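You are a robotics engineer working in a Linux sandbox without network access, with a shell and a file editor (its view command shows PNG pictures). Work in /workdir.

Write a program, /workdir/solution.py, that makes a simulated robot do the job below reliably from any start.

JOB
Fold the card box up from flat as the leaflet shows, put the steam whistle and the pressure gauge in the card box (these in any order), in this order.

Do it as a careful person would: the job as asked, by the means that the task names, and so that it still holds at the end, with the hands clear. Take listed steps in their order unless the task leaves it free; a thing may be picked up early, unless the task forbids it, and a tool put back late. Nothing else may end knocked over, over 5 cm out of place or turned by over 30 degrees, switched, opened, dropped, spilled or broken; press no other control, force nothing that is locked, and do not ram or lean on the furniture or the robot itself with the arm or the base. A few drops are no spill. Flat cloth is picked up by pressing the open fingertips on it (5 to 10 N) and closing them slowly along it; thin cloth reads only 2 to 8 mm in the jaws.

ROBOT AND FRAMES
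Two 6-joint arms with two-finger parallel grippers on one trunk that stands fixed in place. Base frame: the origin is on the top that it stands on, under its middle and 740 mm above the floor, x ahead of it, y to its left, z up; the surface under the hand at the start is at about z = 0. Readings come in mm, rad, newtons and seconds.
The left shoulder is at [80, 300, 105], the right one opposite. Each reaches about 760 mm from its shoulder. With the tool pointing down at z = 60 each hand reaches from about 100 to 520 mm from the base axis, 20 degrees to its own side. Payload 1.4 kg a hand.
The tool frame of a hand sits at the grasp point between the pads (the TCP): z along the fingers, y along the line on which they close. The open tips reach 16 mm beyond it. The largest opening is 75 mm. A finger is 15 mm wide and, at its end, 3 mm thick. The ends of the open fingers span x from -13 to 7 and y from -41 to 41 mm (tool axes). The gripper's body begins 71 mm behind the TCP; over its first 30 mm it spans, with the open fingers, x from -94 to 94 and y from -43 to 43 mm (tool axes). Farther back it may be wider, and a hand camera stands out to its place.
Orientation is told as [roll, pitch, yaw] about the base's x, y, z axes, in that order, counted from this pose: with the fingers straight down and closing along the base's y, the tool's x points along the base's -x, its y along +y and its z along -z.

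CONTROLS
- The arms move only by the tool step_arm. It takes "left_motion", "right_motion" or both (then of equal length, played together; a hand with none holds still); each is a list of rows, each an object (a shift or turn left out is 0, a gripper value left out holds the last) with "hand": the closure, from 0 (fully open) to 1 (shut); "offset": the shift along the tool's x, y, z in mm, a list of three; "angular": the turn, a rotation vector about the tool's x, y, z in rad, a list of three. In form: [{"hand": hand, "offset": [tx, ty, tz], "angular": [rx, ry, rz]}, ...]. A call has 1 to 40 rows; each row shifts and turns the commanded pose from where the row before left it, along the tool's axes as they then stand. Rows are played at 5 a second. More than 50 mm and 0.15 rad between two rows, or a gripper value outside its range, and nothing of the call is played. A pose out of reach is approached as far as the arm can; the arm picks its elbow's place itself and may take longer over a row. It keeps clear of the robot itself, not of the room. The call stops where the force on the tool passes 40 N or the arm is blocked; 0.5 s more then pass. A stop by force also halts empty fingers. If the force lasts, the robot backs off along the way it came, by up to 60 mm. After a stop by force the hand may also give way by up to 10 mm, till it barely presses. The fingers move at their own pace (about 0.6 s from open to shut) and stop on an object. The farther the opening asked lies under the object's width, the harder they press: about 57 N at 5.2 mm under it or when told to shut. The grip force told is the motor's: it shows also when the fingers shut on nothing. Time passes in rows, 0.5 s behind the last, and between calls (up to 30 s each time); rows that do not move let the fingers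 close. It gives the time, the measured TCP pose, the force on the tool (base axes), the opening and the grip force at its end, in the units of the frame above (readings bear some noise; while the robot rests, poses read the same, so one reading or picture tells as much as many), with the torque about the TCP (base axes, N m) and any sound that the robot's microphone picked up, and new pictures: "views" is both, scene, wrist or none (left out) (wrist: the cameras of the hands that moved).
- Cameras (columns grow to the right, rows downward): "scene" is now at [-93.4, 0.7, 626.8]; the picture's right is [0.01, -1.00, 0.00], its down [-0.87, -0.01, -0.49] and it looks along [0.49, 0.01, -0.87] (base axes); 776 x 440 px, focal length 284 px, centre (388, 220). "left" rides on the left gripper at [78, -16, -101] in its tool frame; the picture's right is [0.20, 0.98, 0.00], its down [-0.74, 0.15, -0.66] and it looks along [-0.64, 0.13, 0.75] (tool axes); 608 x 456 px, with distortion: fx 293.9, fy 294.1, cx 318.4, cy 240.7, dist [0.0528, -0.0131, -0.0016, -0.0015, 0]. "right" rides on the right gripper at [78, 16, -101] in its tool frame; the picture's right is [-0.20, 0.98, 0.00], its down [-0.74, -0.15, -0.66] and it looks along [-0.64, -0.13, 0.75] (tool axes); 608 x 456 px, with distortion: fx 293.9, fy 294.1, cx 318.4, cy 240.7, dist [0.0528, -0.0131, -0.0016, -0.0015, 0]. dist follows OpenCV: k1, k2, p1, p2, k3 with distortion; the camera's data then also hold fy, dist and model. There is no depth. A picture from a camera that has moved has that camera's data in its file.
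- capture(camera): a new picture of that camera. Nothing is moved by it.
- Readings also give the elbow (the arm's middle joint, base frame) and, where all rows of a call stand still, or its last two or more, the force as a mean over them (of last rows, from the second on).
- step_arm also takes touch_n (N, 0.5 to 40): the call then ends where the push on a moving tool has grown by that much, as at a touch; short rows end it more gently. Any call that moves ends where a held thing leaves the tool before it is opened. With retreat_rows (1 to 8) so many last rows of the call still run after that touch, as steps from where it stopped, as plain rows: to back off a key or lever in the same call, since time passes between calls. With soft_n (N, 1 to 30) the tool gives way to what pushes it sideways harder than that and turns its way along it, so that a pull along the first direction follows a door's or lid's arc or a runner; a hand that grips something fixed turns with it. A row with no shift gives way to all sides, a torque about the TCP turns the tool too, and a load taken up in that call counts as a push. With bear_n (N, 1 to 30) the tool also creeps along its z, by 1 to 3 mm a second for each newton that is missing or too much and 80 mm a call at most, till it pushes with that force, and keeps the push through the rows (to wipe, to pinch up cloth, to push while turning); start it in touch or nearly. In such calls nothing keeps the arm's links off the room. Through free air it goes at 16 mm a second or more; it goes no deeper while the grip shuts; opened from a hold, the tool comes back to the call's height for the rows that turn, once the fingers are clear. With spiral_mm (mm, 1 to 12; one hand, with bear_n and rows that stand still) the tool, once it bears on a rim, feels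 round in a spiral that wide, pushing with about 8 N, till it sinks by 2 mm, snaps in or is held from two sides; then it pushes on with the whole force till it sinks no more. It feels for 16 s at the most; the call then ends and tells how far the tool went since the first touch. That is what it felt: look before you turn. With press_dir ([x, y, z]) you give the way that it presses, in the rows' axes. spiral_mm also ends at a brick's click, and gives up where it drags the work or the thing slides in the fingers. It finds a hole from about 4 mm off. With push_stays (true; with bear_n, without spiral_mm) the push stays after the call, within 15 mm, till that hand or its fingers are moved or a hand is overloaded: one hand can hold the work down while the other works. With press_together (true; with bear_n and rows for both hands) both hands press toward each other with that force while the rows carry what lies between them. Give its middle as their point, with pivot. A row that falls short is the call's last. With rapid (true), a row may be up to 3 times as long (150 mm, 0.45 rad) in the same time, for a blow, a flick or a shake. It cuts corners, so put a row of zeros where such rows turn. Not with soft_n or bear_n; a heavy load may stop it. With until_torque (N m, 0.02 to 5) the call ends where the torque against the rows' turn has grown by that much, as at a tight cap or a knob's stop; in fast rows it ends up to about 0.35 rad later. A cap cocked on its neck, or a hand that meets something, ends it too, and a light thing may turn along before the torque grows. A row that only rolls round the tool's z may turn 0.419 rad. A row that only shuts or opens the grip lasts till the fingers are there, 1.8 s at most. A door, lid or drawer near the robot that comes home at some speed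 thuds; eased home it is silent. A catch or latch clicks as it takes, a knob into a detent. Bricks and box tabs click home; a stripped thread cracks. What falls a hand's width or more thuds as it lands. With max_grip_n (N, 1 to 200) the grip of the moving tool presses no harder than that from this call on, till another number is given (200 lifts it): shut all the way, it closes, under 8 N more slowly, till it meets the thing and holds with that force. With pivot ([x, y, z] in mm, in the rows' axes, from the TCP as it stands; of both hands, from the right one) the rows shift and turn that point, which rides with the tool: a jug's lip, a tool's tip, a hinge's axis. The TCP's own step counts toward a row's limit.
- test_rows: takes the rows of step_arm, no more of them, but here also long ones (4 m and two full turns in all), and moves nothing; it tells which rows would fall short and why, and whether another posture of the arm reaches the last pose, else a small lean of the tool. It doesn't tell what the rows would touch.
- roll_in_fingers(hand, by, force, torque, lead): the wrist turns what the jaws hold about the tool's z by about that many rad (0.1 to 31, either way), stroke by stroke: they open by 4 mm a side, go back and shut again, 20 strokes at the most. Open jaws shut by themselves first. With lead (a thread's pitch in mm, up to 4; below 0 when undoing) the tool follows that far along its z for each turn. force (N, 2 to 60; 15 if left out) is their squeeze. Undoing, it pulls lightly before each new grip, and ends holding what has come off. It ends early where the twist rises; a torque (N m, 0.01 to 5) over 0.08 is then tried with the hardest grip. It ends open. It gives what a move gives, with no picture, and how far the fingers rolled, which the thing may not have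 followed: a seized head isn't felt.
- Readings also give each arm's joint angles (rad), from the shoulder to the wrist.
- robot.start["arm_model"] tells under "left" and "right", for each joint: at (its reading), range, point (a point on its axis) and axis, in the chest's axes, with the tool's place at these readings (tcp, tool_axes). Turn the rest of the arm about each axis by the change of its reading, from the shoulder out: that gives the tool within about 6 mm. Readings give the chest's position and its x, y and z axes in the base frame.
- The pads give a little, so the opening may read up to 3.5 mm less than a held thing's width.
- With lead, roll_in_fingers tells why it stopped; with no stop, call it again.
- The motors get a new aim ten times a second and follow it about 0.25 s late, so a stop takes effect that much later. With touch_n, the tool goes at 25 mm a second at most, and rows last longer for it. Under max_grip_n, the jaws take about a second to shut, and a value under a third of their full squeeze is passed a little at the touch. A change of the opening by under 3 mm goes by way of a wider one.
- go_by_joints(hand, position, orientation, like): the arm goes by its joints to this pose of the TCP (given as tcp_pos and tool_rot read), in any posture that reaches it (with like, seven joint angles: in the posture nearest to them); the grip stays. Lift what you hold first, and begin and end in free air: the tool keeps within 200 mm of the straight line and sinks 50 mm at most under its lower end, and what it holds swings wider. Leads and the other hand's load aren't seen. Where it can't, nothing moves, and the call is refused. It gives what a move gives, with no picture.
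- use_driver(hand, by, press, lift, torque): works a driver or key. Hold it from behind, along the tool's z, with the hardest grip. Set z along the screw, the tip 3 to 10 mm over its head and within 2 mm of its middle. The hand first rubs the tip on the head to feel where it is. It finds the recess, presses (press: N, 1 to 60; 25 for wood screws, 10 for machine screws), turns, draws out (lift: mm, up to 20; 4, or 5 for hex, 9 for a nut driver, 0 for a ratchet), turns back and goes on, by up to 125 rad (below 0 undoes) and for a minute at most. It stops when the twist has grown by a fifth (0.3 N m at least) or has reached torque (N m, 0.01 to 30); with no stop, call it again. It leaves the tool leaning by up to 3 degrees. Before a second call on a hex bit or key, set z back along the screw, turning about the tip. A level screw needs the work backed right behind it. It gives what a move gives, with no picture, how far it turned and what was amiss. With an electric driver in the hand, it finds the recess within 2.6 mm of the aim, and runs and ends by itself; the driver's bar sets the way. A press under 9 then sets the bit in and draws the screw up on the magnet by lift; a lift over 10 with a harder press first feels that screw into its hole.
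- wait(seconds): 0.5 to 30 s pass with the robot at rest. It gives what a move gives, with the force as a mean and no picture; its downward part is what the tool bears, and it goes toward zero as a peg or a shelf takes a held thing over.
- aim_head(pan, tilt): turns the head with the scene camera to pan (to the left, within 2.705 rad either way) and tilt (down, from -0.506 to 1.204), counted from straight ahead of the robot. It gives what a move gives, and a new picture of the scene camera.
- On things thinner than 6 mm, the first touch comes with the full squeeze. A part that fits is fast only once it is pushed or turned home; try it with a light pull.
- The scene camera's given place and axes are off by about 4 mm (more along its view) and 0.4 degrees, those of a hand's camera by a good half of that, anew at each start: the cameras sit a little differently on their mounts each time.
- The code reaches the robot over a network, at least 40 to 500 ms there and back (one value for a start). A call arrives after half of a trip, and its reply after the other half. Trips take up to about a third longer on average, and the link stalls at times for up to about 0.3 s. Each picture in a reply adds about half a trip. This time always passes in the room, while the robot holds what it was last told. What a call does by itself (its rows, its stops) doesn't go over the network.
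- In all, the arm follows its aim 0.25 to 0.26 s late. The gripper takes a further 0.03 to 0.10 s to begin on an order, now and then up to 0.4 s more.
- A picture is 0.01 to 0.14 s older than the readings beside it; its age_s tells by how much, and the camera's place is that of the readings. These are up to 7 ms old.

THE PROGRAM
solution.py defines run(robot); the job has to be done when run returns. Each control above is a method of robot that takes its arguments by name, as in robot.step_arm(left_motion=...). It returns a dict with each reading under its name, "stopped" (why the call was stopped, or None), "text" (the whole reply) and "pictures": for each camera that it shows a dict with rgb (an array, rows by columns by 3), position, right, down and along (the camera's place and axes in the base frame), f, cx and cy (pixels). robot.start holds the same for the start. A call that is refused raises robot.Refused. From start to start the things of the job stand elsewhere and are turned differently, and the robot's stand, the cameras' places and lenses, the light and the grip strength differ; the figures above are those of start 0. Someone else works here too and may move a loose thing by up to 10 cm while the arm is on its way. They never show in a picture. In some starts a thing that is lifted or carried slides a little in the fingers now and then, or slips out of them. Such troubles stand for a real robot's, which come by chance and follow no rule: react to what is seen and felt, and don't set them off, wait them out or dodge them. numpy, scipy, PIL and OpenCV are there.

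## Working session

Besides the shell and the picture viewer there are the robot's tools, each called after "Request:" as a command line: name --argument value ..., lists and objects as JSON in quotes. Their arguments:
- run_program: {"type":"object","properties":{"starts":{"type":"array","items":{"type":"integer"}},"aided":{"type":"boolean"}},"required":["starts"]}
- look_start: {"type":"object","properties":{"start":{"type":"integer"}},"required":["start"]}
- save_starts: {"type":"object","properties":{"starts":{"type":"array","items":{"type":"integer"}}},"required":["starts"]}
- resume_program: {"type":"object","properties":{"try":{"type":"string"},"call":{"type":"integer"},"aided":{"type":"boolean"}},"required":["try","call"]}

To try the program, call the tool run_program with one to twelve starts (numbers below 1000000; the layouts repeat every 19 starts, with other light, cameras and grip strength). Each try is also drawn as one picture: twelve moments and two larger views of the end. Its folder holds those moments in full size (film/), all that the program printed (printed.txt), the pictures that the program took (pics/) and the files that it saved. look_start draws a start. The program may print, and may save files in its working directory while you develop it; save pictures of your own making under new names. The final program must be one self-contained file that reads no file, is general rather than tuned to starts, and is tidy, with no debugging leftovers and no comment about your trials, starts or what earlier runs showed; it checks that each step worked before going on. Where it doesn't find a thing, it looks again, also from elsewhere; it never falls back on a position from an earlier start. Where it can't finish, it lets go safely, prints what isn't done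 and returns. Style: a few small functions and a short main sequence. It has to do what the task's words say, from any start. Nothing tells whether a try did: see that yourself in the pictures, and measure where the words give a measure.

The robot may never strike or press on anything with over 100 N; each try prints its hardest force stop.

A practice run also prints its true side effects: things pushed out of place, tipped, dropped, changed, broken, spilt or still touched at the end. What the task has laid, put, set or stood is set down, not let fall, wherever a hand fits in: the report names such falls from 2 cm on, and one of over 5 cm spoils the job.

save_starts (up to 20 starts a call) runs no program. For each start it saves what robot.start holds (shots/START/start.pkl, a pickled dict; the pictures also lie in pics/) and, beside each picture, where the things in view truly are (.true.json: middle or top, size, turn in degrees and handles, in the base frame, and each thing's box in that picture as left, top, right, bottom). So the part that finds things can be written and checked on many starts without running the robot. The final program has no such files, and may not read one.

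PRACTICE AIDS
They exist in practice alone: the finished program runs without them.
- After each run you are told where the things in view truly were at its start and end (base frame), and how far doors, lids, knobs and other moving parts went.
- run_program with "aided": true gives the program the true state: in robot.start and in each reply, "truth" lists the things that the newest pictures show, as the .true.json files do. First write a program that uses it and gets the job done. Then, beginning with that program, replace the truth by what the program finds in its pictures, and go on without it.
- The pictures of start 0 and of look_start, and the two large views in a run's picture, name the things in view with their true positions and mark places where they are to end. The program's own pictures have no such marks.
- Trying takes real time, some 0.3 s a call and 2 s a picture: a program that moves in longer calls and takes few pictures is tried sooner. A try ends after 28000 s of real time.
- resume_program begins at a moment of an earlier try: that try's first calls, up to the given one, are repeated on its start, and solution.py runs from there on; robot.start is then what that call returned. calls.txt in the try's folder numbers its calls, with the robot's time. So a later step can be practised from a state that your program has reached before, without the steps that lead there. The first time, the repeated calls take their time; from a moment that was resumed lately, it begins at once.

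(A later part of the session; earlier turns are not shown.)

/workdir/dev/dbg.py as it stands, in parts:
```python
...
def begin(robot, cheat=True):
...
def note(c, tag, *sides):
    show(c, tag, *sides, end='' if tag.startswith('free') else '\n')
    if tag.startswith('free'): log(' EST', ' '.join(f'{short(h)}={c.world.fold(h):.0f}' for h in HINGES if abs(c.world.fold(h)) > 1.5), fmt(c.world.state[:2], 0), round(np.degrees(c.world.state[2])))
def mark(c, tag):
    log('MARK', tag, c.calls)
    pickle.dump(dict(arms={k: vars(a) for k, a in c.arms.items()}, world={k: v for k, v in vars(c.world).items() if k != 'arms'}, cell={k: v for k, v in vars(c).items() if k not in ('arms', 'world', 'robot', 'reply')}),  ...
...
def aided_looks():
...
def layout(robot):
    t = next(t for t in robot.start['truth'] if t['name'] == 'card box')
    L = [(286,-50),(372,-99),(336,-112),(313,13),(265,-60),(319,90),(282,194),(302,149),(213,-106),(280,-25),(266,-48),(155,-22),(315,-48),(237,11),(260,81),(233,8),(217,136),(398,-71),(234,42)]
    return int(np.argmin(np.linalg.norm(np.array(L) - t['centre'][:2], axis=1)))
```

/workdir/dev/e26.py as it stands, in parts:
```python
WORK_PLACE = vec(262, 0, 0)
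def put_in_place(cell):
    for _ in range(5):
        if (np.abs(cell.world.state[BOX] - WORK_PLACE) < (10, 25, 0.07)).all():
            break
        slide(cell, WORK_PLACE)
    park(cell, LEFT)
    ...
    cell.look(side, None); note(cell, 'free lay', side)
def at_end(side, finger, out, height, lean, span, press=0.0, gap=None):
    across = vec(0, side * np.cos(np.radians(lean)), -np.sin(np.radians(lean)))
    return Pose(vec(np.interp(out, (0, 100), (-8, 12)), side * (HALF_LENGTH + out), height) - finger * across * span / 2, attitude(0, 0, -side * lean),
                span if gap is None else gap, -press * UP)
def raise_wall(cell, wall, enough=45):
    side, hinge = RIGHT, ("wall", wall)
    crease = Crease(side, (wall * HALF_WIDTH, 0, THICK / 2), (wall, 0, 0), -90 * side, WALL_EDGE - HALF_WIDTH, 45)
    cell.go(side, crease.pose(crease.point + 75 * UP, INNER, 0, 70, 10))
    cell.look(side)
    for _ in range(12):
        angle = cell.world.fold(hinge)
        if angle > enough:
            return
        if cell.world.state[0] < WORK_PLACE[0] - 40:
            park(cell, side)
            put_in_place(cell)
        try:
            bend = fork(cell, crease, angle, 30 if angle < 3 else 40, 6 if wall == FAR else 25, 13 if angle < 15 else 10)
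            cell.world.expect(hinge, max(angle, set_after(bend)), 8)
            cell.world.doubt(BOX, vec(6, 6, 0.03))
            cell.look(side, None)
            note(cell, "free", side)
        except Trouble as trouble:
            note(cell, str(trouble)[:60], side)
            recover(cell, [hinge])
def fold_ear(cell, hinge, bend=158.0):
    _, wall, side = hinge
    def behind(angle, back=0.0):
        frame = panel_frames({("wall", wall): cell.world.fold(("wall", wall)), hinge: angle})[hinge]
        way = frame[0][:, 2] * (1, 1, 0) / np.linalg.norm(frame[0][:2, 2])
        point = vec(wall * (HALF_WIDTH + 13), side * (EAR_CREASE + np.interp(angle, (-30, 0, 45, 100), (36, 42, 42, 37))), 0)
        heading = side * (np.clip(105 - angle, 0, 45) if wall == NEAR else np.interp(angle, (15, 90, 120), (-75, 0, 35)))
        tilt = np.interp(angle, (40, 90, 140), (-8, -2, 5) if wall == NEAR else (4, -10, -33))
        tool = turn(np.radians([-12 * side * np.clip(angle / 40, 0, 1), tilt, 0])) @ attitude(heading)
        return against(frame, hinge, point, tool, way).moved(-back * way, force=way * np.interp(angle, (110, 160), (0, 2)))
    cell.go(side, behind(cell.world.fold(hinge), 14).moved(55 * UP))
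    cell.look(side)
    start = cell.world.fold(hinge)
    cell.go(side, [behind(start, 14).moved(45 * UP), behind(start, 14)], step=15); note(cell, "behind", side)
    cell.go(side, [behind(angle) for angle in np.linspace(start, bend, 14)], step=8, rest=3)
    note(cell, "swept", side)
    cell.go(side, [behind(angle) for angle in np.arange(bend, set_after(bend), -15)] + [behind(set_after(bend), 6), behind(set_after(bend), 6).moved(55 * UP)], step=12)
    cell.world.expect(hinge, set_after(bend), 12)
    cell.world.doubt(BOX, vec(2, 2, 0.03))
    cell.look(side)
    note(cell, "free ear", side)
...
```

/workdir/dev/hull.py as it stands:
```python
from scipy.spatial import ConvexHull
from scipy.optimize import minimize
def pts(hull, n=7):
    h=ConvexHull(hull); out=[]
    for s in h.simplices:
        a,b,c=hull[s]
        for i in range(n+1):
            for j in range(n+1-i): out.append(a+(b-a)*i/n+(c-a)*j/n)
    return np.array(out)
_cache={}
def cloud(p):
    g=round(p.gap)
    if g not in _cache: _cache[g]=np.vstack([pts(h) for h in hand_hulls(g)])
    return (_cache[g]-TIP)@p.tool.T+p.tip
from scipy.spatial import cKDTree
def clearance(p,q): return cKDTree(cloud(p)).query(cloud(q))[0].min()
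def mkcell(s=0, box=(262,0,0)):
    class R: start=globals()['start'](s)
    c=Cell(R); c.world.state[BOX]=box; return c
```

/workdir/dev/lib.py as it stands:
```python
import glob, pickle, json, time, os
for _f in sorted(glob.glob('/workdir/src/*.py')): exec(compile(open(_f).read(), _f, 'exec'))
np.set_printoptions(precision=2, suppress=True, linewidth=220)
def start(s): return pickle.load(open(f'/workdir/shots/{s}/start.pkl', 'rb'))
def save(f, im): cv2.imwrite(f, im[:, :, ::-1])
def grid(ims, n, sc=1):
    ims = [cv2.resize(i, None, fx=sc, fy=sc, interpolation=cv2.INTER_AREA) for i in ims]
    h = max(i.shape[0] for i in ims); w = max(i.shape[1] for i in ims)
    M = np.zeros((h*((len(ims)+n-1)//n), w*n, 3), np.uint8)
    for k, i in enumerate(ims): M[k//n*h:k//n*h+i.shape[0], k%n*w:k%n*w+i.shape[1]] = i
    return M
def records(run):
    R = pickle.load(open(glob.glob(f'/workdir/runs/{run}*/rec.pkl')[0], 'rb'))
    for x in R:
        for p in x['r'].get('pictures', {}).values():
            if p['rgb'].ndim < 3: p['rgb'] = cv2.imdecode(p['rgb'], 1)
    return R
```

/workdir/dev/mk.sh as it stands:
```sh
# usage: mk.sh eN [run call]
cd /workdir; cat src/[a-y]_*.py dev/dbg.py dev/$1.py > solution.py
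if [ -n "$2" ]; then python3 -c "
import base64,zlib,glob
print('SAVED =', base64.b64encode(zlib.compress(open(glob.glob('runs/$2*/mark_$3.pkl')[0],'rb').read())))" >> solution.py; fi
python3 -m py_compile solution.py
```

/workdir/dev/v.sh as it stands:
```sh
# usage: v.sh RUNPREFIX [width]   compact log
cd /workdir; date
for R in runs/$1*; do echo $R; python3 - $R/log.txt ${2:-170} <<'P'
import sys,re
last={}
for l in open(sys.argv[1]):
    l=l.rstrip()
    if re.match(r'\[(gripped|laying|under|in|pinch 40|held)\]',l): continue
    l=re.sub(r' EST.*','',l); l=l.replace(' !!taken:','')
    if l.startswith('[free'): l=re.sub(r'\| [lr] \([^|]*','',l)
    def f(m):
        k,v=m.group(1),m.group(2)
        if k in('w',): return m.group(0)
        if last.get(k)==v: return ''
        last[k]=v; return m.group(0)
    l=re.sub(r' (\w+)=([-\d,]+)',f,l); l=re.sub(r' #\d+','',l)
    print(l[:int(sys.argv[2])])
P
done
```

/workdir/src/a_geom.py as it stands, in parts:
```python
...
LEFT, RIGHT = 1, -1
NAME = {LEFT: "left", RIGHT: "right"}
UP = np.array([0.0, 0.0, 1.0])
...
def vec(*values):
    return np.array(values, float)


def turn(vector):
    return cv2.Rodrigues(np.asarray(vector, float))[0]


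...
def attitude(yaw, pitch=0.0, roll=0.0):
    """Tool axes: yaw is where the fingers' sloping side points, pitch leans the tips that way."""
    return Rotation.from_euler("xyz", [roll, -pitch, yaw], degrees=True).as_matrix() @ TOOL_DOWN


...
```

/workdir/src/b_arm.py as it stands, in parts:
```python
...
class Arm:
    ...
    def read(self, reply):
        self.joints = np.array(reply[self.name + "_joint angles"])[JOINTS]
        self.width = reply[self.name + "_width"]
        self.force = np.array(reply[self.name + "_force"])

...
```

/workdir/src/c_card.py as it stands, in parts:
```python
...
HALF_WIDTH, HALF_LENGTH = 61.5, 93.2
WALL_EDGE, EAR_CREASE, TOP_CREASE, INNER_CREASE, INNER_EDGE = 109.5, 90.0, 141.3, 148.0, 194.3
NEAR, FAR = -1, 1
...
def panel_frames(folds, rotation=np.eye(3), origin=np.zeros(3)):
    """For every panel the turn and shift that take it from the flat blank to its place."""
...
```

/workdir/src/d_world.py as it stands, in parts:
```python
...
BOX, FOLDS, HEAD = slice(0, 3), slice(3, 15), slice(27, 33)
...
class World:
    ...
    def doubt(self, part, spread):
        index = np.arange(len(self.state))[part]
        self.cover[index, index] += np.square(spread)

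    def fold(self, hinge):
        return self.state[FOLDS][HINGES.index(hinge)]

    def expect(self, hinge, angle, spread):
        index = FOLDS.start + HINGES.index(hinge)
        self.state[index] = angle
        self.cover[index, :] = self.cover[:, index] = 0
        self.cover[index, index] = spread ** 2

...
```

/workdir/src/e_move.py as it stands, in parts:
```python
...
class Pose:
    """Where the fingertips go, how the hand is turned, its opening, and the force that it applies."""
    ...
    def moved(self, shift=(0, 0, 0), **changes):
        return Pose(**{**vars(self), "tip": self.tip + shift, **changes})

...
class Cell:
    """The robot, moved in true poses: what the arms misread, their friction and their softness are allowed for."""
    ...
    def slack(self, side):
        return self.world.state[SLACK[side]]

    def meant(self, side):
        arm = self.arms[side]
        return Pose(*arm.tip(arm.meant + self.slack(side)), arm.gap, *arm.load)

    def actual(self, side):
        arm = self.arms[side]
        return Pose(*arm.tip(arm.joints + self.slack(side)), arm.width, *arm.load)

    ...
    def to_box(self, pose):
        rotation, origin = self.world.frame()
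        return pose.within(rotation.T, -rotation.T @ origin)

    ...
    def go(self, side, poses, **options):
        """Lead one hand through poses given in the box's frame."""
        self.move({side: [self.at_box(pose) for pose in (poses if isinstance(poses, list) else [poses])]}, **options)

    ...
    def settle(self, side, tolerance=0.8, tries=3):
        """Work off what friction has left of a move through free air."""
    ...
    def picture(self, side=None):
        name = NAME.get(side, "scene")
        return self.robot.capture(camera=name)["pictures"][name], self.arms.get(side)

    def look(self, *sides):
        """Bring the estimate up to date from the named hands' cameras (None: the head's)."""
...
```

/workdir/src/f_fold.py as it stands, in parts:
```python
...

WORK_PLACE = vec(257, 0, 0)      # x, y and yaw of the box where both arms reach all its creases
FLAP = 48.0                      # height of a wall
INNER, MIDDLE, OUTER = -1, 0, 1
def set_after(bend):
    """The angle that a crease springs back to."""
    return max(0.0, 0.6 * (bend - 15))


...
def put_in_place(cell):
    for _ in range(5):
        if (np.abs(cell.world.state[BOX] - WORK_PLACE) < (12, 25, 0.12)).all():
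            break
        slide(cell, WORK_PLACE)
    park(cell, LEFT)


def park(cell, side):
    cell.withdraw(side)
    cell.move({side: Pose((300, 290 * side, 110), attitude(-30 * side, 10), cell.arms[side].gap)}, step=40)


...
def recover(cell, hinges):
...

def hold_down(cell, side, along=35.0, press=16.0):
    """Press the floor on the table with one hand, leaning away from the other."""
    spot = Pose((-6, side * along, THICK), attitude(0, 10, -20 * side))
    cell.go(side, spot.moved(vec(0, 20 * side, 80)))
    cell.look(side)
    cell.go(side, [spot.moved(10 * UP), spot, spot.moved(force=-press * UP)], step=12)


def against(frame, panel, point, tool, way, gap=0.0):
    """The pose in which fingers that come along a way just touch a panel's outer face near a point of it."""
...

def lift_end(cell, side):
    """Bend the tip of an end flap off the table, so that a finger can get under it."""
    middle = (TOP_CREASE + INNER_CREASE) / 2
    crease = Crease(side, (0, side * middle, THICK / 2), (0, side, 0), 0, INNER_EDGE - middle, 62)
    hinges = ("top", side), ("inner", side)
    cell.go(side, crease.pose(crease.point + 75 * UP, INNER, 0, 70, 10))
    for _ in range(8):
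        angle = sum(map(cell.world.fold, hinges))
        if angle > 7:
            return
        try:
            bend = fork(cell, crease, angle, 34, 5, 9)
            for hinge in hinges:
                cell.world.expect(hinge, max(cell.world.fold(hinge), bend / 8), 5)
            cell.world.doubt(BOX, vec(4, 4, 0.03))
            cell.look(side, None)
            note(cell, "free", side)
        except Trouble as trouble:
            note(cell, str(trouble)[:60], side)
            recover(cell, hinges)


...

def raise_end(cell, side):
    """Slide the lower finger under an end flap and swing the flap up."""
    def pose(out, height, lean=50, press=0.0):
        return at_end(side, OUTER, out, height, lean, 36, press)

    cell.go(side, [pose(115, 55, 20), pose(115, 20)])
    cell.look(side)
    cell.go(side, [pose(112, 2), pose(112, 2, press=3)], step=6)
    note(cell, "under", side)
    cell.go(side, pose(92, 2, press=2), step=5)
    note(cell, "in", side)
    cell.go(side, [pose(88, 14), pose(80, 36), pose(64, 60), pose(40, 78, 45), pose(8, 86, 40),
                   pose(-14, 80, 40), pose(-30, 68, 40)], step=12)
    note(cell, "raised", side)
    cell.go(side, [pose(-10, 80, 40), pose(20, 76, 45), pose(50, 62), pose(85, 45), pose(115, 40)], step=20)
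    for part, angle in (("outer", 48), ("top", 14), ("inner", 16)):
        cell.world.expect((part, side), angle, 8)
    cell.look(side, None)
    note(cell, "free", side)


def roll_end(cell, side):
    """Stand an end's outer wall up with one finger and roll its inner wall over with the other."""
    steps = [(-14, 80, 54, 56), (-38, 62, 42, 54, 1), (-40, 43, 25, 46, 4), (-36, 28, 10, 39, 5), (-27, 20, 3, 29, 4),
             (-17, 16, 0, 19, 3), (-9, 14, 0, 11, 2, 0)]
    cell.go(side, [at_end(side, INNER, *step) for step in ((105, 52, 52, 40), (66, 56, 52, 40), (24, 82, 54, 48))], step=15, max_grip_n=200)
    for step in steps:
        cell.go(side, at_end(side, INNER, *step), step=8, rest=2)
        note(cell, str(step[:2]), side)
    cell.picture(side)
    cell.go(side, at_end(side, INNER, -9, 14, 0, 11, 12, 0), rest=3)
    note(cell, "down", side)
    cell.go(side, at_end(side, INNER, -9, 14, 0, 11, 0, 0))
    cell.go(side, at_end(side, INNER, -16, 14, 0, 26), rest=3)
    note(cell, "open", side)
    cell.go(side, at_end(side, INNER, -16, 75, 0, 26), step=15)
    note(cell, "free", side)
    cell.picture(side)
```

View /workdir/runs/042_start9/film/11_623s.png

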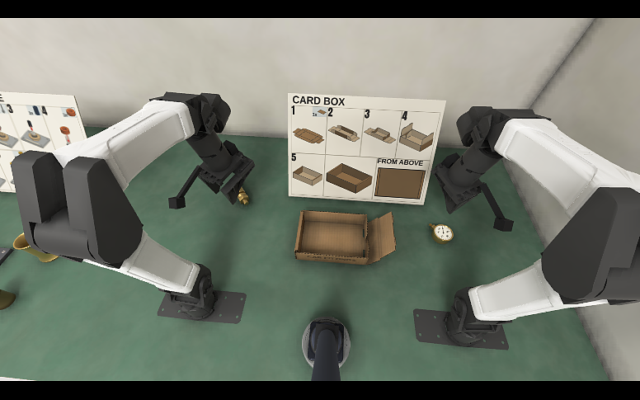

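```bash
cd /workdir && sed -n '/MARK ears/,$p' runs/042_start9/log.txt | sed 's/ box=.*EST/ EST/; s/ box=.*//; s/enl=[0-9]* efl=[0-9]* //g' | cut -c1-190 | sed -n '8,34p'; echo;  sh dev/v.sh 041 150 | awk '/^runs/{p=0;print} /MARK ears/{p=1} p' | sed 's/ | / /g' | grep -v -E 'look failed|rolled|pinch' | cut -c1-130 | head -90
```

```text
[under] 391s #249 | r (12,-197,11) e(-0,-3,-5) F(0,-1,4) w=36 | N=82 F=80 enr=86 efr=89 ir=16
[in] 393s #250 | r (10,-179,12) e(0,-5,-4) F(1,-1,0) w=36 | N=82 F=80 enr=86 efr=89 ir=16
[raised] 397s #251 | r (-9,-50,84) e(-1,-1,4) F(1,-2,4) w=36 | N=82 F=79 enr=99 efr=97 or=92 tr=14 ir=39
[free] 400s #254 | r (19,-196,58) e(3,0,1) F(-0,1,0) w=37 | N=82 F=79 enr=86 efr=89 or=39 ir=16 EST N=82 F=82 enr=86 efr=88 or=38 ir=18 (254,-7) -2
[upright] 406s #256 | r (-4,-70,62) e(4,6,10) F(-0,-5,-0) w=57 | N=81 F=79 enr=113 efr=106 or=93 tr=-3 ir=15
[stopped in row 5 (right hand): the held ] 408s #257 | r (-11,-92,31) e(-3,-6,-13) F(-1,-0,-1) w=31 | N=81 F=79 enr=86 efr=89 or=58 ir=-3
[corner] 409s #258 | r (-11,-92,30) e(-4,-6,-14) F(-1,-2,3) w=28 | N=81 F=79 enr=86 efr=89 or=59 ir=-2
[over] 412s #259 | r (-9,-69,26) e(-1,6,2) F(-1,-2,0) w=40 | N=81 F=79 enr=89 efr=89 or=88 tr=2 ir=3
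[low] 414s #260 | r (-9,-70,20) e(-1,7,12) F(-2,-3,5) w=35 | N=81 F=79 enr=90 efr=90 or=90 tr=6 ir=13
[shut] 416s #261 | r (-7,-88,21) e(1,3,14) F(-0,-0,6) w=9 | N=81 F=79 enr=88 efr=89 or=84 tr=4 ir=7
[open] 418s #263 | r (-8,-85,20) e(-2,0,10) F(-3,-2,3) w=36 | N=81 F=79 enr=87 efr=89 or=77 tr=7 ir=15
[free] 421s #267 | r (2,-95,88) e(3,2,3) F(0,0,-0) w=70 | N=81 F=79 enr=86 efr=88 or=66 tr=2 ir=4 EST N=83 F=82 enr=86 efr=88 or=65 tr=2 ir=5 (254,-6) -2
[upright] 428s #270 | r (-1,-68,65) e(7,8,13) F(1,-8,3) w=57 | N=80 F=78 enr=144 efr=136 or=97
[corner] 430s #271 | r (-3,-90,32) e(5,-5,-11) F(1,-1,1) w=28 | N=76 F=76 enr=86 efr=89 or=71 tr=-2 ir=-4
[over] 433s #272 | r (-4,-71,26) e(3,4,2) F(-2,-3,1) w=40 | N=76 F=76 enr=89 efr=89 or=89
[low] 435s #273 | r (-4,-72,21) e(3,5,13) F(-1,-3,5) w=35 | N=76 F=76 enr=91 efr=91 or=91 tr=5 ir=10
[shut] 437s #274 | r (-4,-89,21) e(4,2,14) F(0,-0,7) w=8 | N=76 F=76 enr=89 efr=89 or=87 tr=2 ir=7
[open] 438s #276 | r (-5,-81,22) e(1,4,12) F(-2,-1,3) w=36 | N=76 F=76 enr=88 efr=89 or=84 tr=4 ir=9
[free] 441s #280 | r (-1,-91,93) e(1,4,5) F(-0,-1,-2) w=70 | N=76 F=76 enr=86 efr=89 or=69 tr=2 ir=3 EST N=79 F=75 enr=86 efr=88 or=68 tr=2 ir=5 (254,-6) -2
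[upright] 448s #283 | r (-1,-67,66) e(6,9,14) F(1,-5,0) w=58 | N=74 F=74 enr=134 efr=134 or=99
[corner] 450s #284 | r (-6,-91,29) e(1,-5,-14) F(0,-1,0) w=28 | N=72 F=72 enr=86 efr=89 or=67 ir=-3
[over] 453s #285 | r (-6,-72,26) e(2,4,2) F(-2,-4,1) w=40 | N=72 F=72 enr=90 efr=90 or=91 tr=2 ir=3
[low] 455s #286 | r (-6,-73,21) e(1,5,13) F(-1,-3,5) w=36 | N=72 F=72 enr=95 efr=95 or=92 tr=7 ir=14
[stopped in row 5 (right hand): the held ] 456s #287 | r (-6,-92,24) e(1,-1,17) F(-0,-1,0) w=12 | N=72 F=72 enr=88 efr=88 or=85 tr=2 ir=7
[shut] 458s #288 | r (-6,-92,23) e(2,-1,16) F(-0,-2,14) w=9 | N=72 F=72 enr=88 efr=88 or=85 tr=2 ir=5
[open] 460s #290 | r (-6,-89,22) e(0,-3,12) F(-3,-3,8) w=35 | N=72 F=72 enr=86 efr=89 or=75 tr=5 ir=10
[free] 462s #294 | r (0,-90,84) e(2,2,-1) F(-2,-1,-1) w=70 | N=72 F=72 enr=86 efr=89 or=68 tr=2 ir=3 EST N=76 F=74 enr=86 efr=89 or=68 tr=2 ir=5 (254,-6) -1

runs/041_start0
MARK ears 189
[free] 330s efr=85 ir=13
[raised] 342s r (-1,-52,81) e(7,-2,1) F(1,-3,3) w=37 N=83 enr=96 efr=94 or=91 tr=26 ir=36 box=251,5,2,-88,0
[free] 345s enr=81 efr=85 or=35 tr=8 ir=14
[(-38, 62)] 352s r (-5,-80,42) e(3,-4,-1) F(-1,-3,2) w=54 N=82 F=80 enr=105 efr=101 or=92 tr=38 ir=35
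[(-36, 30)] 355s r (-5,-84,25) e(3,-8,-1) F(-1,-2,2) w=39 F=81 enr=95 efr=95 or=91 tr=65 ir=61
[(-17, 22)] 358s r (-6,-95,21) e(2,-10,-0) F(0,-3,3) w=17 N=83 F=82 enr=91 efr=91 or=90 ir=100 box=251,6,2,-88,0
[shut] 360s r (-5,-100,18) e(3,-10,4) F(0,-1,10) w=9 F=83 enr=90 efr=90 tr=67 ir=113
[wipe] 362s r (-5,-106,20) e(3,-13,-2) F(0,1,-1) w=15 tr=62 ir=116 box=251,5,2,-88,0
[wipe] 364s r (-4,-107,3) e(4,-15,-9) F(1,4,4) w=15 tr=65 ir=114
[shut] 366s r (-5,-101,3) e(3,-11,-11) F(1,-0,-1) w=9 tr=64 ir=116
[hard] 368s r (-4,-101,2) e(4,-11,-7) F(1,-1,8) w=9 |
[wipe] 369s r (-6,-106,14) e(2,-14,-8) F(1,3,-2) w=15 tr=58 ir=120
[wipe] 371s r (-5,-108,3) e(3,-15,-9) F(1,3,3) w=15 tr=62 ir=118
[open] 374s r (-8,-94,8) e(0,-3,-6) F(-1,0,-1) w=26 enr=89 efr=89 or=88 tr=54 ir=104
[free] 378s enr=82 efr=85 or=52 tr=37 ir=69
[free done] 386s box=251,6,2,-88,0
[free] 412s F=82 efl=82 il=10 ir=81
[raised] 424s l (-9,51,82) e(-1,2,2) F(1,3,4) w=37 enl=99 efl=96 efr=84 ol=91 tl=32 il=29
[free] 427s enl=85 efl=82 ol=34 tl=10 il=10
[(-38, 62)] 434s l (-9,76,43) e(-1,1,-1) F(-1,2,2) w=54 N=83 enl=100 efl=97 ol=91 tl=56 il=27
[(-36, 30)] 437s l (-8,73,24) e(0,-4,-2) F(-1,1,2) w=39 N=85 F=85 enl=90 efl=93 enr=81 ol=90 tl=92 il=37 or=43 box=251,6,2,-88,0
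[(-17, 22)] 440s l (-8,82,21) e(0,-3,-1) F(-1,0,1) w=20 N=86 F=86 enl=89 efl=89 enr=82 ol=89 tl=96 il=63
[shut] 442s l (-8,83,20) e(1,-7,6) F(0,-0,12) w=20 |
[wipe] 443s l (-8,87,21) e(-0,-6,-1) F(-1,-2,0) w=16 tl=82 il=83
[wipe] 445s l (-9,89,20) e(-1,-4,8) F(1,-4,18) w=16 il=84
[shut] 448s l (-7,85,21) e(1,-5,7) F(1,-1,10) w=15 tl=79 il=89
[hard] 449s l (-8,88,20) e(0,-2,10) F(1,-1,19) w=9 enl=90 efl=90 ol=90 tl=69 il=111
[wipe] 451s l (-7,92,17) e(1,-1,-5) F(-1,-4,-3) w=15 tl=70 il=106 or=42 ir=80
[wipe] 453s l (-6,92,8) e(2,-1,-4) F(1,-7,7) w=16 |
[open] 456s l (-7,88,11) e(1,-2,-3) F(0,-0,0) w=26 |
[free] 460s |
[free done] 468s il=105 tr=37 ir=70 box=252,7,2,-88,0
runs/041_start10
MARK ears 269
[free] 411s efr=80 ir=10
[raised] 424s r (-12,-53,84) e(-4,-3,5) F(0,-4,6) w=37 enr=93 efr=91 or=91 tr=24 ir=27
[free] 427s enr=87 efr=80 or=34 tr=6 ir=10
[(-38, 62)] 434s r (-11,-76,45) e(-3,-1,1) F(-2,-3,2) w=54 enr=92 efr=92 or=91 tr=51 ir=28
[(-36, 30)] 437s r (-10,-70,26) e(-2,7,0) F(-1,0,2) w=39 F=85 enr=89 efr=89 or=87 tr=95 ir=32
[stopped in row 3 (right hand): the held ] 440s r (-9,-74,23) e(-1,11,2) F(0,0,-0) w=21 F=86 or=88 tr=96 ir=60
[(-17, 22)] 442s r (-9,-77,22) e(-1,9,1) F(-3,2,0) w=20 or=89 tr=98
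[shut] 444s r (-8,-76,21) e(0,13,7) F(-0,3,12) w=18 tr=97 ir=62
[wipe] 445s r (-10,-79,22) e(-2,14,0) F(-0,4,0) w=18 tr=96 ir=63 box=263,-3,2,88,0
[wipe] 447s r (-12,-79,21) e(-3,13,9) F(0,7,16) w=17 tr=95 ir=64
[shut] 449s r (-8,-77,22) e(-0,13,8) F(-0,3,8) w=18 ir=65
[hard] 451s r (-8,-77,21) e(-0,13,11) F(-1,0,15) w=17 tr=92 ir=69
[stopped in row 5 (right hand): the held ] 453s r (-8,-80,25) e(0,13,3) F(-0,-1,-0) w=15 enr=90 efr=90 or=90 tr=78 ir=100 box=263,
[wipe] 454s r (-11,-87,24) e(-3,6,2) F(-2,6,-1) w=15 tr=79
  SOUND [('heard', 'click, click')]
[wipe] 456s r (-9,-88,7) e(-1,5,-5) F(-1,8,5) w=15 tr=84 ir=97 !!heard:click, click CLICK
[open] 458s r (-8,-89,13) e(-0,1,-1) F(-0,-0,1) w=26 or=89 ir=96
[free] 463s |
[free done] 472s box=261,-3,2,88,0
[free] 498s efl=81
[free] 518s F=85 tl=2 il=12
[raised] 530s l (-7,52,83) e(1,3,3) F(1,4,4) w=37 enl=90 efl=90 efr=89 ol=91 tl=23 il=32
[free] 533s enl=87 efl=81 ol=34 tl=6 il=12
[(-38, 62)] 540s l (-9,78,44) e(-1,3,1) F(-1,2,2) w=54 enl=90 efl=90 ol=91 tl=43 il=32
[(-36, 30)] 544s l (-8,72,26) e(0,-4,-0) F(-1,-1,2) w=39 enl=89 efl=89 ol=85 tl=84 il=45
[(-17, 22)] 547s l (-7,79,22) e(1,-7,0) F(-0,0,5) w=19 F=86 efr=90 ol=89 tl=96 il=64
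[shut] 549s l (-6,80,21) e(2,-9,7) F(-1,-1,12) w=18 tl=95
[wipe] 551s l (-9,82,22) e(-1,-11,-0) F(-1,-5,0) w=18 tl=94 il=66
[wipe] 552s l (-10,83,21) e(-2,-10,9) F(1,-6,16) w=17 efr=89 il=67
[shut] 554s l (-7,80,22) e(1,-9,8) F(0,-2,8) w=17 efr=90 tl=92 il=69
[hard] 556s l (-7,81,20) e(1,-9,10) F(-0,2,14) w=16 tl=90 il=73
[wipe] 558s l (-9,84,23) e(-1,-9,1) F(-1,-5,-3) w=16 efr=89 ol=88 tl=84 il=82
[wipe] 560s l (-10,84,21) e(-2,-9,9) F(1,-7,16) w=16 |
[open] 563s l (-6,81,21) e(2,-9,7) F(0,-1,2) w=26 tl=82 il=74
[free] 567s enl=87 efl=83 efr=90 ol=50 tl=54 il=46
[again] 572s l (-5,74,43) e(2,4,-3) F(-0,0,-0) w=70 efl=84 ol=57
[(-38, 62)] 574s l (-8,80,39) e(0,5,-5) F(1,1,-1) w=54 efl=85 ol=61 tl=57 il=48
[stopped in row 4 (left hand): the held t] 575s l (-9,81,31) e(-1,7,-3) F(1,-0,-0) w=47 enl=88 efl=84 ol=53 tl=19 il=90 box=259,-7
[stopped in row 2 (left hand): the held t] 576s l (-11,82,28) e(-3,8,-5) F(1,-1,-0) w=46 r (-10,-44,5) e(-5,1,1) F(0,-0,1) w=0 enl
[(-36, 30)] 579s l (-12,86,19) e(-4,10,-7) F(-1,1,-0) w=39 efl=84 ol=52 tl=22 il=57 box=258,-11,2,89,0
[(-17, 22)] 582s l (-10,87,18) e(-2,1,-3) F(-2,1,-0) w=19 N=86 efl=87 ol=69 tl=14 il=32
[shut] 584s l (-9,88,18) e(-1,-2,4) F(-2,-1,8) w=18 ol=70 tl=13 il=31
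[stopped in row 2 (left hand): the held t] 584s l (-9,82,21) e(-1,-11,-1) F(-1,-0,0) w=18 tl=11 il=30 box=258,-15,2,89,0
[wipe] 587s l (-10,86,22) e(-2,-6,-0) F(-2,-10,1) w=14 N=85 F=85 enl=88 efl=88 ol=77 tl=8 il=24 box=259,-12,2,88,0
[wipe] 589s l (-10,89,16) e(-2,-4,4) F(-1,-8,15) w=16 enl=87 efl=87 ol=73 tl=12 il=27 box=259,-11,2,88,0
[shut] 591s l (-7,86,17) e(1,-4,3) F(-2,-3,7) w=16 tl=10
[open] 593s l (-8,92,15) e(-0,2,1) F(-2,1,-0) w=26 enl=86 efl=85 ol=61 tl=20 il=43
[free] 598s enl=85 efl=81 ol=39
[free done] 607s box=257,-12,2,88,0
runs/041_start9
MARK ears 238
[free] 394s F=83 efr=77 ir=11
[raised] 407s r (-10,-52,84) e(-2,-3,5) F(0,-2,3) w=36 N=81 F=81 enr=96 efr=95 or=91 tr=20 ir=33
[free] 410s enr=82 efr=77 or=41 tr=6 ir=14
```

```bash
cd /workdir && cat > /tmp/a.py <<'E'
exec(open('/workdir/dev/lib.py').read())
R=records('042_start9')
c=mkcell(9)
for x in R:
    if 251<=x['n']<=258 or 267<=x['n']<=271:
        if x['name']=='capture': continue
        a=c.arms[RIGHT]; vars(a).update(x['arms'][RIGHT]); a.read(x['r']); c.world.state=x['state']
        p=c.to_box(c.actual(RIGHT)); m=c.to_box(c.meant(RIGHT))
        f=[p.tip+s*p.tool[:,1]*a.width/2 for s in (1,-1)]
        print(x['n'],x['name'],x['r']['clock'],'fingers',[ (round(-q[1]-93.2),round(q[2])) for q in f],'lean',np.degrees(np.arctan2(p.tool[1,2],-p.tool[2,2])).round(), np.degrees(np.arctan2(m.tool[1,2],-m.tool[2,2])).round(),{k:round(v) for k,v in x['true'][0].items() if k[0] in('outer','top','inner') and k[1]==-1}, np.degrees(c.slack(RIGHT)).round(1), np.degrees(a.joints).round())
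E
python3 /tmp/a.py; sed -n '255,257p' runs/042_start9/calls.txt | cut -c1-600
```

```text
255 403.9 s step_arm
256 406.1 s step_arm
257 407.7 s step_armTraceback (most recent call last):
  File "/tmp/a.py", line 3, in <module>
    c=mkcell(9)
      ^^^^^^
NameError: name 'mkcell' is not defined
```

```bash
cd /workdir && sed -i "1a exec(open('/workdir/dev/hull.py').read())" /tmp/a.py && python3 /tmp/a.py
```

```text
251 step_arm 397.4 fingers [(-57, 96), (-29, 72)] lean 40.0 40.0 {('outer', -1): 0, ('top', -1): 1, ('inner', -1): 16} [ 0.1  0.1  0.5  0.4  0.6 -2.3] [ 29.  -8. 128.  35.  56.  40.]
252 step_arm 400.3 fingers [(91, 69), (115, 41)] lean 50.0 50.0 {('outer', -1): 92, ('top', -1): 14, ('inner', -1): 39} [ 0.1  0.1  0.5  0.4  0.6 -2.3] [-10.   4. 128.  57.  40. -12.]
255 step_arm 403.9 fingers [(-12, 83), (20, 38)] lean 54.0 54.0 {('outer', -1): 39, ('top', -1): 0, ('inner', -1): 16} [-0.8  0.8  0.2  0.4 -1.5 -3.2] [ 12.  -6. 140.  27.  40.  25.]
256 step_arm 406.1 fingers [(-41, 84), (-4, 40)] lean 50.0 48.0 {('outer', -1): 90, ('top', -1): 4, ('inner', -1): 22} [-0.8  0.8  0.2  0.4 -1.5 -3.2] [ 21.  -8. 139.  23.  46.  34.]
257 step_arm 407.7 fingers [(-12, 42), (10, 20)] lean 44.0 48.0 {('outer', -1): 93, ('top', -1): -3, ('inner', -1): 15} [-0.8  0.8  0.2  0.4 -1.5 -3.2] [ 19.  -6. 141.  25.  50.  30.]
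258 step_arm 409.3 fingers [(-12, 39), (9, 20)] lean 44.0 48.0 {('outer', -1): 58, ('top', -1): -1, ('inner', -1): -3} [-0.8  0.8  0.2  0.4 -1.5 -3.2] [ 19.  -6. 141.  25.  50.  30.]
268 step_arm 423.2 fingers [(97, 87), (127, 61)] lean 41.0 40.0 {('outer', -1): 66, ('top', -1): 2, ('inner', -1): 4} [-0.5  0.2  0.8  0.3  0.1 -2.7] [ -7.  -2. 124.  61.  49.  -5.]
269 step_arm 426.5 fingers [(-15, 85), (18, 40)] lean 54.0 54.0 {('outer', -1): 50, ('top', -1): 1, ('inner', -1): 3} [-0.5  0.2  0.8  0.3  0.1 -2.7] [ 13.  -6. 140.  25.  38.  26.]
270 step_arm 428.1 fingers [(-43, 87), (-7, 43)] lean 51.0 48.0 {('outer', -1): 91, ('top', -1): 9, ('inner', -1): 14} [-0.5  0.2  0.8  0.3  0.1 -2.7] [ 21.  -7. 138.  22.  45.  35.]
271 step_arm 430.2 fingers [(-13, 42), (7, 22)] lean 45.0 48.0 {('outer', -1): 97, ('top', -1): -1, ('inner', -1): 1} [-0.5  0.2  0.8  0.3  0.1 -2.7] [ 18.  -5. 140.  23.  48.  30.]
```

```bash
cd /workdir && cp src/f_fold.py dev/old_f_fold.py && python3 - <<'E'
s=open('src/f_fold.py').read()
head=s[:s.index('def raise_wall')]
head=head.replace("vec(257, 0, 0) ","vec(262, 0, 0) ").replace("< (12, 25, 0.12)","< (10, 25, 0.07)")
hold=s[s.index('def hold_down'):s.index('def fold_ear(')].replace("along=35.0, press=16.0","along=55.0, press=20.0")
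lift=s[s.index('def lift_end'):s.index('def at_end')]
rend=s[s.index('def raise_end'):s.index('def roll_end')]
e=open('dev/e26.py').read()
rwall=e[e.index('def raise_wall'):e.index('def fold_ear')]
new='''

def behind_wall(wall, side, angle, back=0.0, push=0.0):
    """The shut fingers on a long wall's outer face."""
    hinge = "wall", wall
    frame = panel_frames({hinge: angle})[hinge]
    way = frame[0][:, 2]
    tool = turn(np.radians([0, wall * np.interp(angle, (70, 130), (20, 0)), 0])) @ attitude(-90 * side, 12)
    point = vec(wall * (HALF_WIDTH + np.interp(angle, (50, 90, 135), (36, 32, 38))), 62 * side, 0)
    return against(frame, hinge, point, tool, way).moved(-back * way, force=push * way)


def lay_down(cell, wall, side):
    """Press a long wall over on the floor, so that it springs back to upright."""
    hinge = "wall", wall
    cell.go(side, behind_wall(wall, side, cell.world.fold(hinge), 12).moved(50 * UP))
    cell.look(side)
    start = cell.world.fold(hinge)
    cell.go(side, behind_wall(wall, side, start, 12), step=15, rest=0)
    cell.go(side, [behind_wall(wall, side, angle, 0, np.interp(angle, (70, 132), (0, 7))) for angle in np.linspace(start, 132, 6)], step=6)
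    fix = np.zeros(3)
    for reached, angle, push in ((135, 142, 12), (142, 150, 18), (150, 158, 26)):
        fix[:2] += 0.6 * (behind_wall(wall, side, reached).tip - cell.to_box(cell.actual(side)).tip)[:2]
        cell.go(side, behind_wall(wall, side, angle, 0, push).moved(fix), step=4, rest=2)
    note(cell, "laid", side)
    clear = behind_wall(wall, side, 85, 10)
    cell.go(side, [behind_wall(wall, side, angle, 0, push) for angle, push in ((145, 10), (130, 6), (115, 3), (100, 0), (85, 0))]
            + [clear, clear.moved(50 * UP)], step=10)
    cell.world.expect(hinge, 88, 5)
    for end in NAME:
        cell.world.expect(("ear", wall, end), -35, 12)
    cell.look(side, None)
    note(cell, "free lay", side)


def straighten(cell, wall, side):
    """Nudge a long wall that has sagged outward back to upright."""
    hinge = "wall", wall
    start = min(cell.world.fold(hinge), 85)
    clear = behind_wall(wall, side, start, 12)
    cell.go(side, clear.moved(55 * UP))
    cell.look(side)
    cell.go(side, clear, step=15, rest=0)
    cell.go(side, [behind_wall(wall, side, start), behind_wall(wall, side, 97, 0, 2)], step=5, rest=3)
    note(cell, "straight", side)
    cell.go(side, [clear, clear.moved(55 * UP)], step=15)
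    cell.world.expect(hinge, 89, 4)
    cell.look(side)
    note(cell, "free straight", side)


def fold_ear(cell, hinge, bend=163.0):
    """Sweep an ear inward with the shut fingers, past the angle that it is to keep."""
    _, wall, side = hinge

    def behind(angle, back=0.0):
        frame = panel_frames({("wall", wall): cell.world.fold(("wall", wall)), hinge: angle})[hinge]
        way = frame[0][:, 2] * (1, 1, 0) / np.linalg.norm(frame[0][:2, 2])
        point = vec(wall * (HALF_WIDTH + 13), side * (EAR_CREASE + np.interp(angle, (-30, 0, 45, 100), (36, 42, 42, 37))), 0)
        heading = side * (np.clip(105 - angle, 0, 45) if wall == NEAR else np.interp(angle, (15, 90, 120), (-75, 0, 35)))
        tilt = np.interp(angle, (40, 90, 140), (-8, -2, 5) if wall == NEAR else (4, -10, -33))
        tool = turn(np.radians([-12 * side * np.clip(angle / 40, 0, 1), tilt, 0])) @ attitude(heading)
        return against(frame, hinge, point, tool, way).moved(-back * way, force=way * np.interp(angle, (110, 160), (0, 1)))

    cell.go(side, behind(cell.world.fold(hinge), 14).moved(55 * UP))
    cell.look(side)
    start, rest = cell.world.fold(hinge), set_after(bend) - 3
    cell.go(side, [behind(start, 14).moved(45 * UP), behind(start, 14)], step=15, rest=0)
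    cell.go(side, [behind(angle) for angle in np.linspace(start, bend, 14)], step=9, rest=3)
    note(cell, "swept", side)
    cell.go(side, [behind(angle) for angle in np.arange(bend, rest, -15)] + [behind(rest, 6), behind(rest, 6).moved(55 * UP)], step=12)
    cell.world.expect(hinge, rest, 12)
    cell.world.doubt(BOX, vec(2, 2, 0.03))
    cell.look(side)
    note(cell, "free ear", side)


'''
atend='''def at_end(side, finger, out, height, lean, span, press=0.0, push=0.0, gap=None):
    """One fingertip at a distance out from an end's crease, the tips leaning toward the box."""
    across = vec(0, side * np.cos(np.radians(lean)), -np.sin(np.radians(lean)))
    tip = vec(np.interp(out, (0, 100), (-8, 12)), side * (HALF_LENGTH + out), height) - finger * across * span / 2
    return Pose(tip, attitude(0, 0, -side * lean), span if gap is None else gap, (0, -side * push, -press))


'''
open('src/f_fold.py','w').write(head+rwall.rstrip('\n')+'\n\n\n'+hold.rstrip('\n')+'\n'+new+lift+atend+rend.rstrip('\n')+'\n')
E
cat > dev/e27.py <<'E'
def heard_click(cell): return 'click' in str(cell.reply.get('heard', ''))
def roll(cell, side, variant):
    def pose(*a, **k): return at_end(side, OUTER, *a, **k)
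    hooked = cell.world.fold(('top', side)) + cell.world.fold(('inner', side)) > 60
    push = 5 if hooked else 1
    cell.go(side, [pose(125, 22, 52, 28), pose(85, 22, 52, 28), pose(54, 36, 54, 40), pose(20, 36, 54, 52)], step=15, rest=0, max_grip_n=200)
    cell.go(side, pose(2, 33, 45, 46, 2, push), step=8, rest=2); note(cell, 'Upright', side)
    cell.go(side, [pose(2, 27, 27, 44, 5, push), pose(2, 23, 11, 37, 5, 1)], step=8, rest=1); note(cell, 'over', side)
    cell.go(side, pose(2, 9, 0, 35, 2), step=6, rest=1); note(cell, 'low', side)
    cell.go(side, [pose(2, 8, lean, span) for lean, span in ((-1, 28), (-2, 22), (-3, 16))], step=8, rest=2)
    shift = np.zeros(3)
    def stage(name):
        if name == 'soft': cell.go(side, pose(2, 8, -5, 10, 3, gap=0).moved(shift), step=8, rest=6, max_grip_n=20)
        if name == 'hard': cell.go(side, pose(2, 7, -8, 10, 8, gap=0).moved(shift), step=8, rest=6, max_grip_n=45)
        if name == 'wipe':
            cell.go(side, [at_end(side, INNER, -10, 18, -4, 18).moved(shift)] * 2, step=5, rest=1, max_grip_n=200)
            if not heard_click(cell):
                cell.go(side, [at_end(side, INNER, -8, 18, -4, 18, 0, -7).moved(shift), at_end(side, INNER, -8, 7, -4, 18, 6, -7).moved(shift)], step=4, rest=2)
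        if name == 'ease': cell.go(side, pose(2, 7, -5, 10, 8, gap=0).moved(shift), step=8, rest=5, max_grip_n=7)
        note(cell, name, side)
    done = heard_click(cell)
    for name in variant:
        if done: break
        stage(name)
        done = getattr(cell, 'clicks', 0) > 0
        if name in ('soft', 'hard'):
            shift[1] = cell.to_box(cell.actual(side)).tip[1] - side * 90
    cell.clicks = 0
    cell.go(side, [pose(2, 9, 0, 10, gap=cell.arms[side].gap).moved(shift), pose(8, 10, 0, 22).moved(shift)], rest=2)
    cell.go(side, [pose(14, 12, 0, 36).moved(shift), pose(28, 14, 10, 62).moved(shift), pose(34, 80, 10, 70)], step=12, max_grip_n=200)
    cell.look(side, None)
    note(cell, "free rolled", side)
    return done or getattr(cell, 'clicks', 0) > 0, shift
def press_home(cell, side):
    spot = Pose((0, side * 88, 52), attitude(-90 * side, 12), 60)
    cell.go(side, spot.moved(30 * UP))
    cell.look(side)
    cell.go(side, [spot.moved(5 * UP), spot], step=8); cell.settle(side)
    for press in (10, 22):
        cell.go(side, spot.moved(force=-press * UP), step=4, rest=2); note(cell, 'home', side)
    cell.go(side, [spot, spot.moved(30 * UP)], step=10); cell.picture(None); note(cell, 'free home')
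_take = Cell.take
def take(c, r):
    _take(c, r); c.clicks = getattr(c, 'clicks', 0) + heard_click(c)
Cell.take = take
def tries(c, side, n, act, ok):
    for _ in range(n):
        if ok(): return
        try: act()
        except Trouble as t: note(c, str(t)[:60], side); recover(c, []); hold_down(c, -side)
def main(robot):
    c = begin(robot); aided_looks(); L = layout(robot); W = c.world
    put_in_place(c)
    raise_wall(c, FAR); raise_wall(c, NEAR); park(c, RIGHT); put_in_place(c); park(c, RIGHT); mark(c, 'walls')
    for side in (RIGHT, LEFT):
        hold_down(c, -side, 55, 22)
        for wall in (FAR, NEAR):
            if side == RIGHT: tries(c, side, 3, lambda: lay_down(c, wall, side), lambda: W.fold(('wall', wall)) > 84)
        c.go(side, Pose((0, 150 * side, 90), attitude(0, 10), 70))
        lift_end(c, side)
        for wall in (NEAR, FAR):
            tries(c, side, 3, lambda: fold_ear(c, ("ear", wall, side)), lambda: W.fold(("ear", wall, side)) > 75)
        if side == RIGHT: park(c, side); park(c, -side)
    mark(c, 'ears')
    V = [('soft', 'wipe', 'hard', 'wipe', 'ease', 'hard'), ('soft', 'ease', 'hard', 'ease', 'wipe', 'hard', 'wipe')][L % 2]
    for side in (LEFT, RIGHT):
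        try:
            if side == RIGHT: hold_down(c, -side, 45, 20)
            c.go(side, Pose((0, 200 * side, 70), attitude(0, 10), 36))
            raise_end(c, side)
            for _ in range(3):
                for wall in (NEAR, FAR):
                    if W.fold(('wall', wall)) < 88:
                        c.go(side, Pose((0, 170 * side, 125), attitude(-45 * side, 10), 0))
                        straighten(c, wall, side)
                c.go(side, [Pose((10, 200 * side, 125), attitude(0, 10), 0), at_end(side, OUTER, 125, 50, 52, 28)])
                c.look(side)
                c.clicks = 0
                done, shift = roll(c, side, V)
                if done or W.fold(('outer', side)) > 82:
                    press_home(c, side); break
        except Trouble as t:
            note(c, str(t)[:60], side); recover(c, [])
        park(c, side); park(c, -side); c.look(None); note(c, 'free done')
E
sh dev/mk.sh e27 && for s in 0 9; do python3 dev/dry.py $s; done
```

```text
115 lines; 254 calls

[free done] 254s #254 |  EST N=88 F=88 enl=86 efl=86 enr=86 efr=86 ol=48 tl=14 il=16 or=48 tr=14 ir=16 (262,0) 0
121 lines; 260 calls

[free done] 260s #260 |  EST N=88 F=88 enl=86 efl=86 enr=86 efr=86 ol=48 tl=14 il=16 or=48 tr=14 ir=16 (262,0) 0
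```

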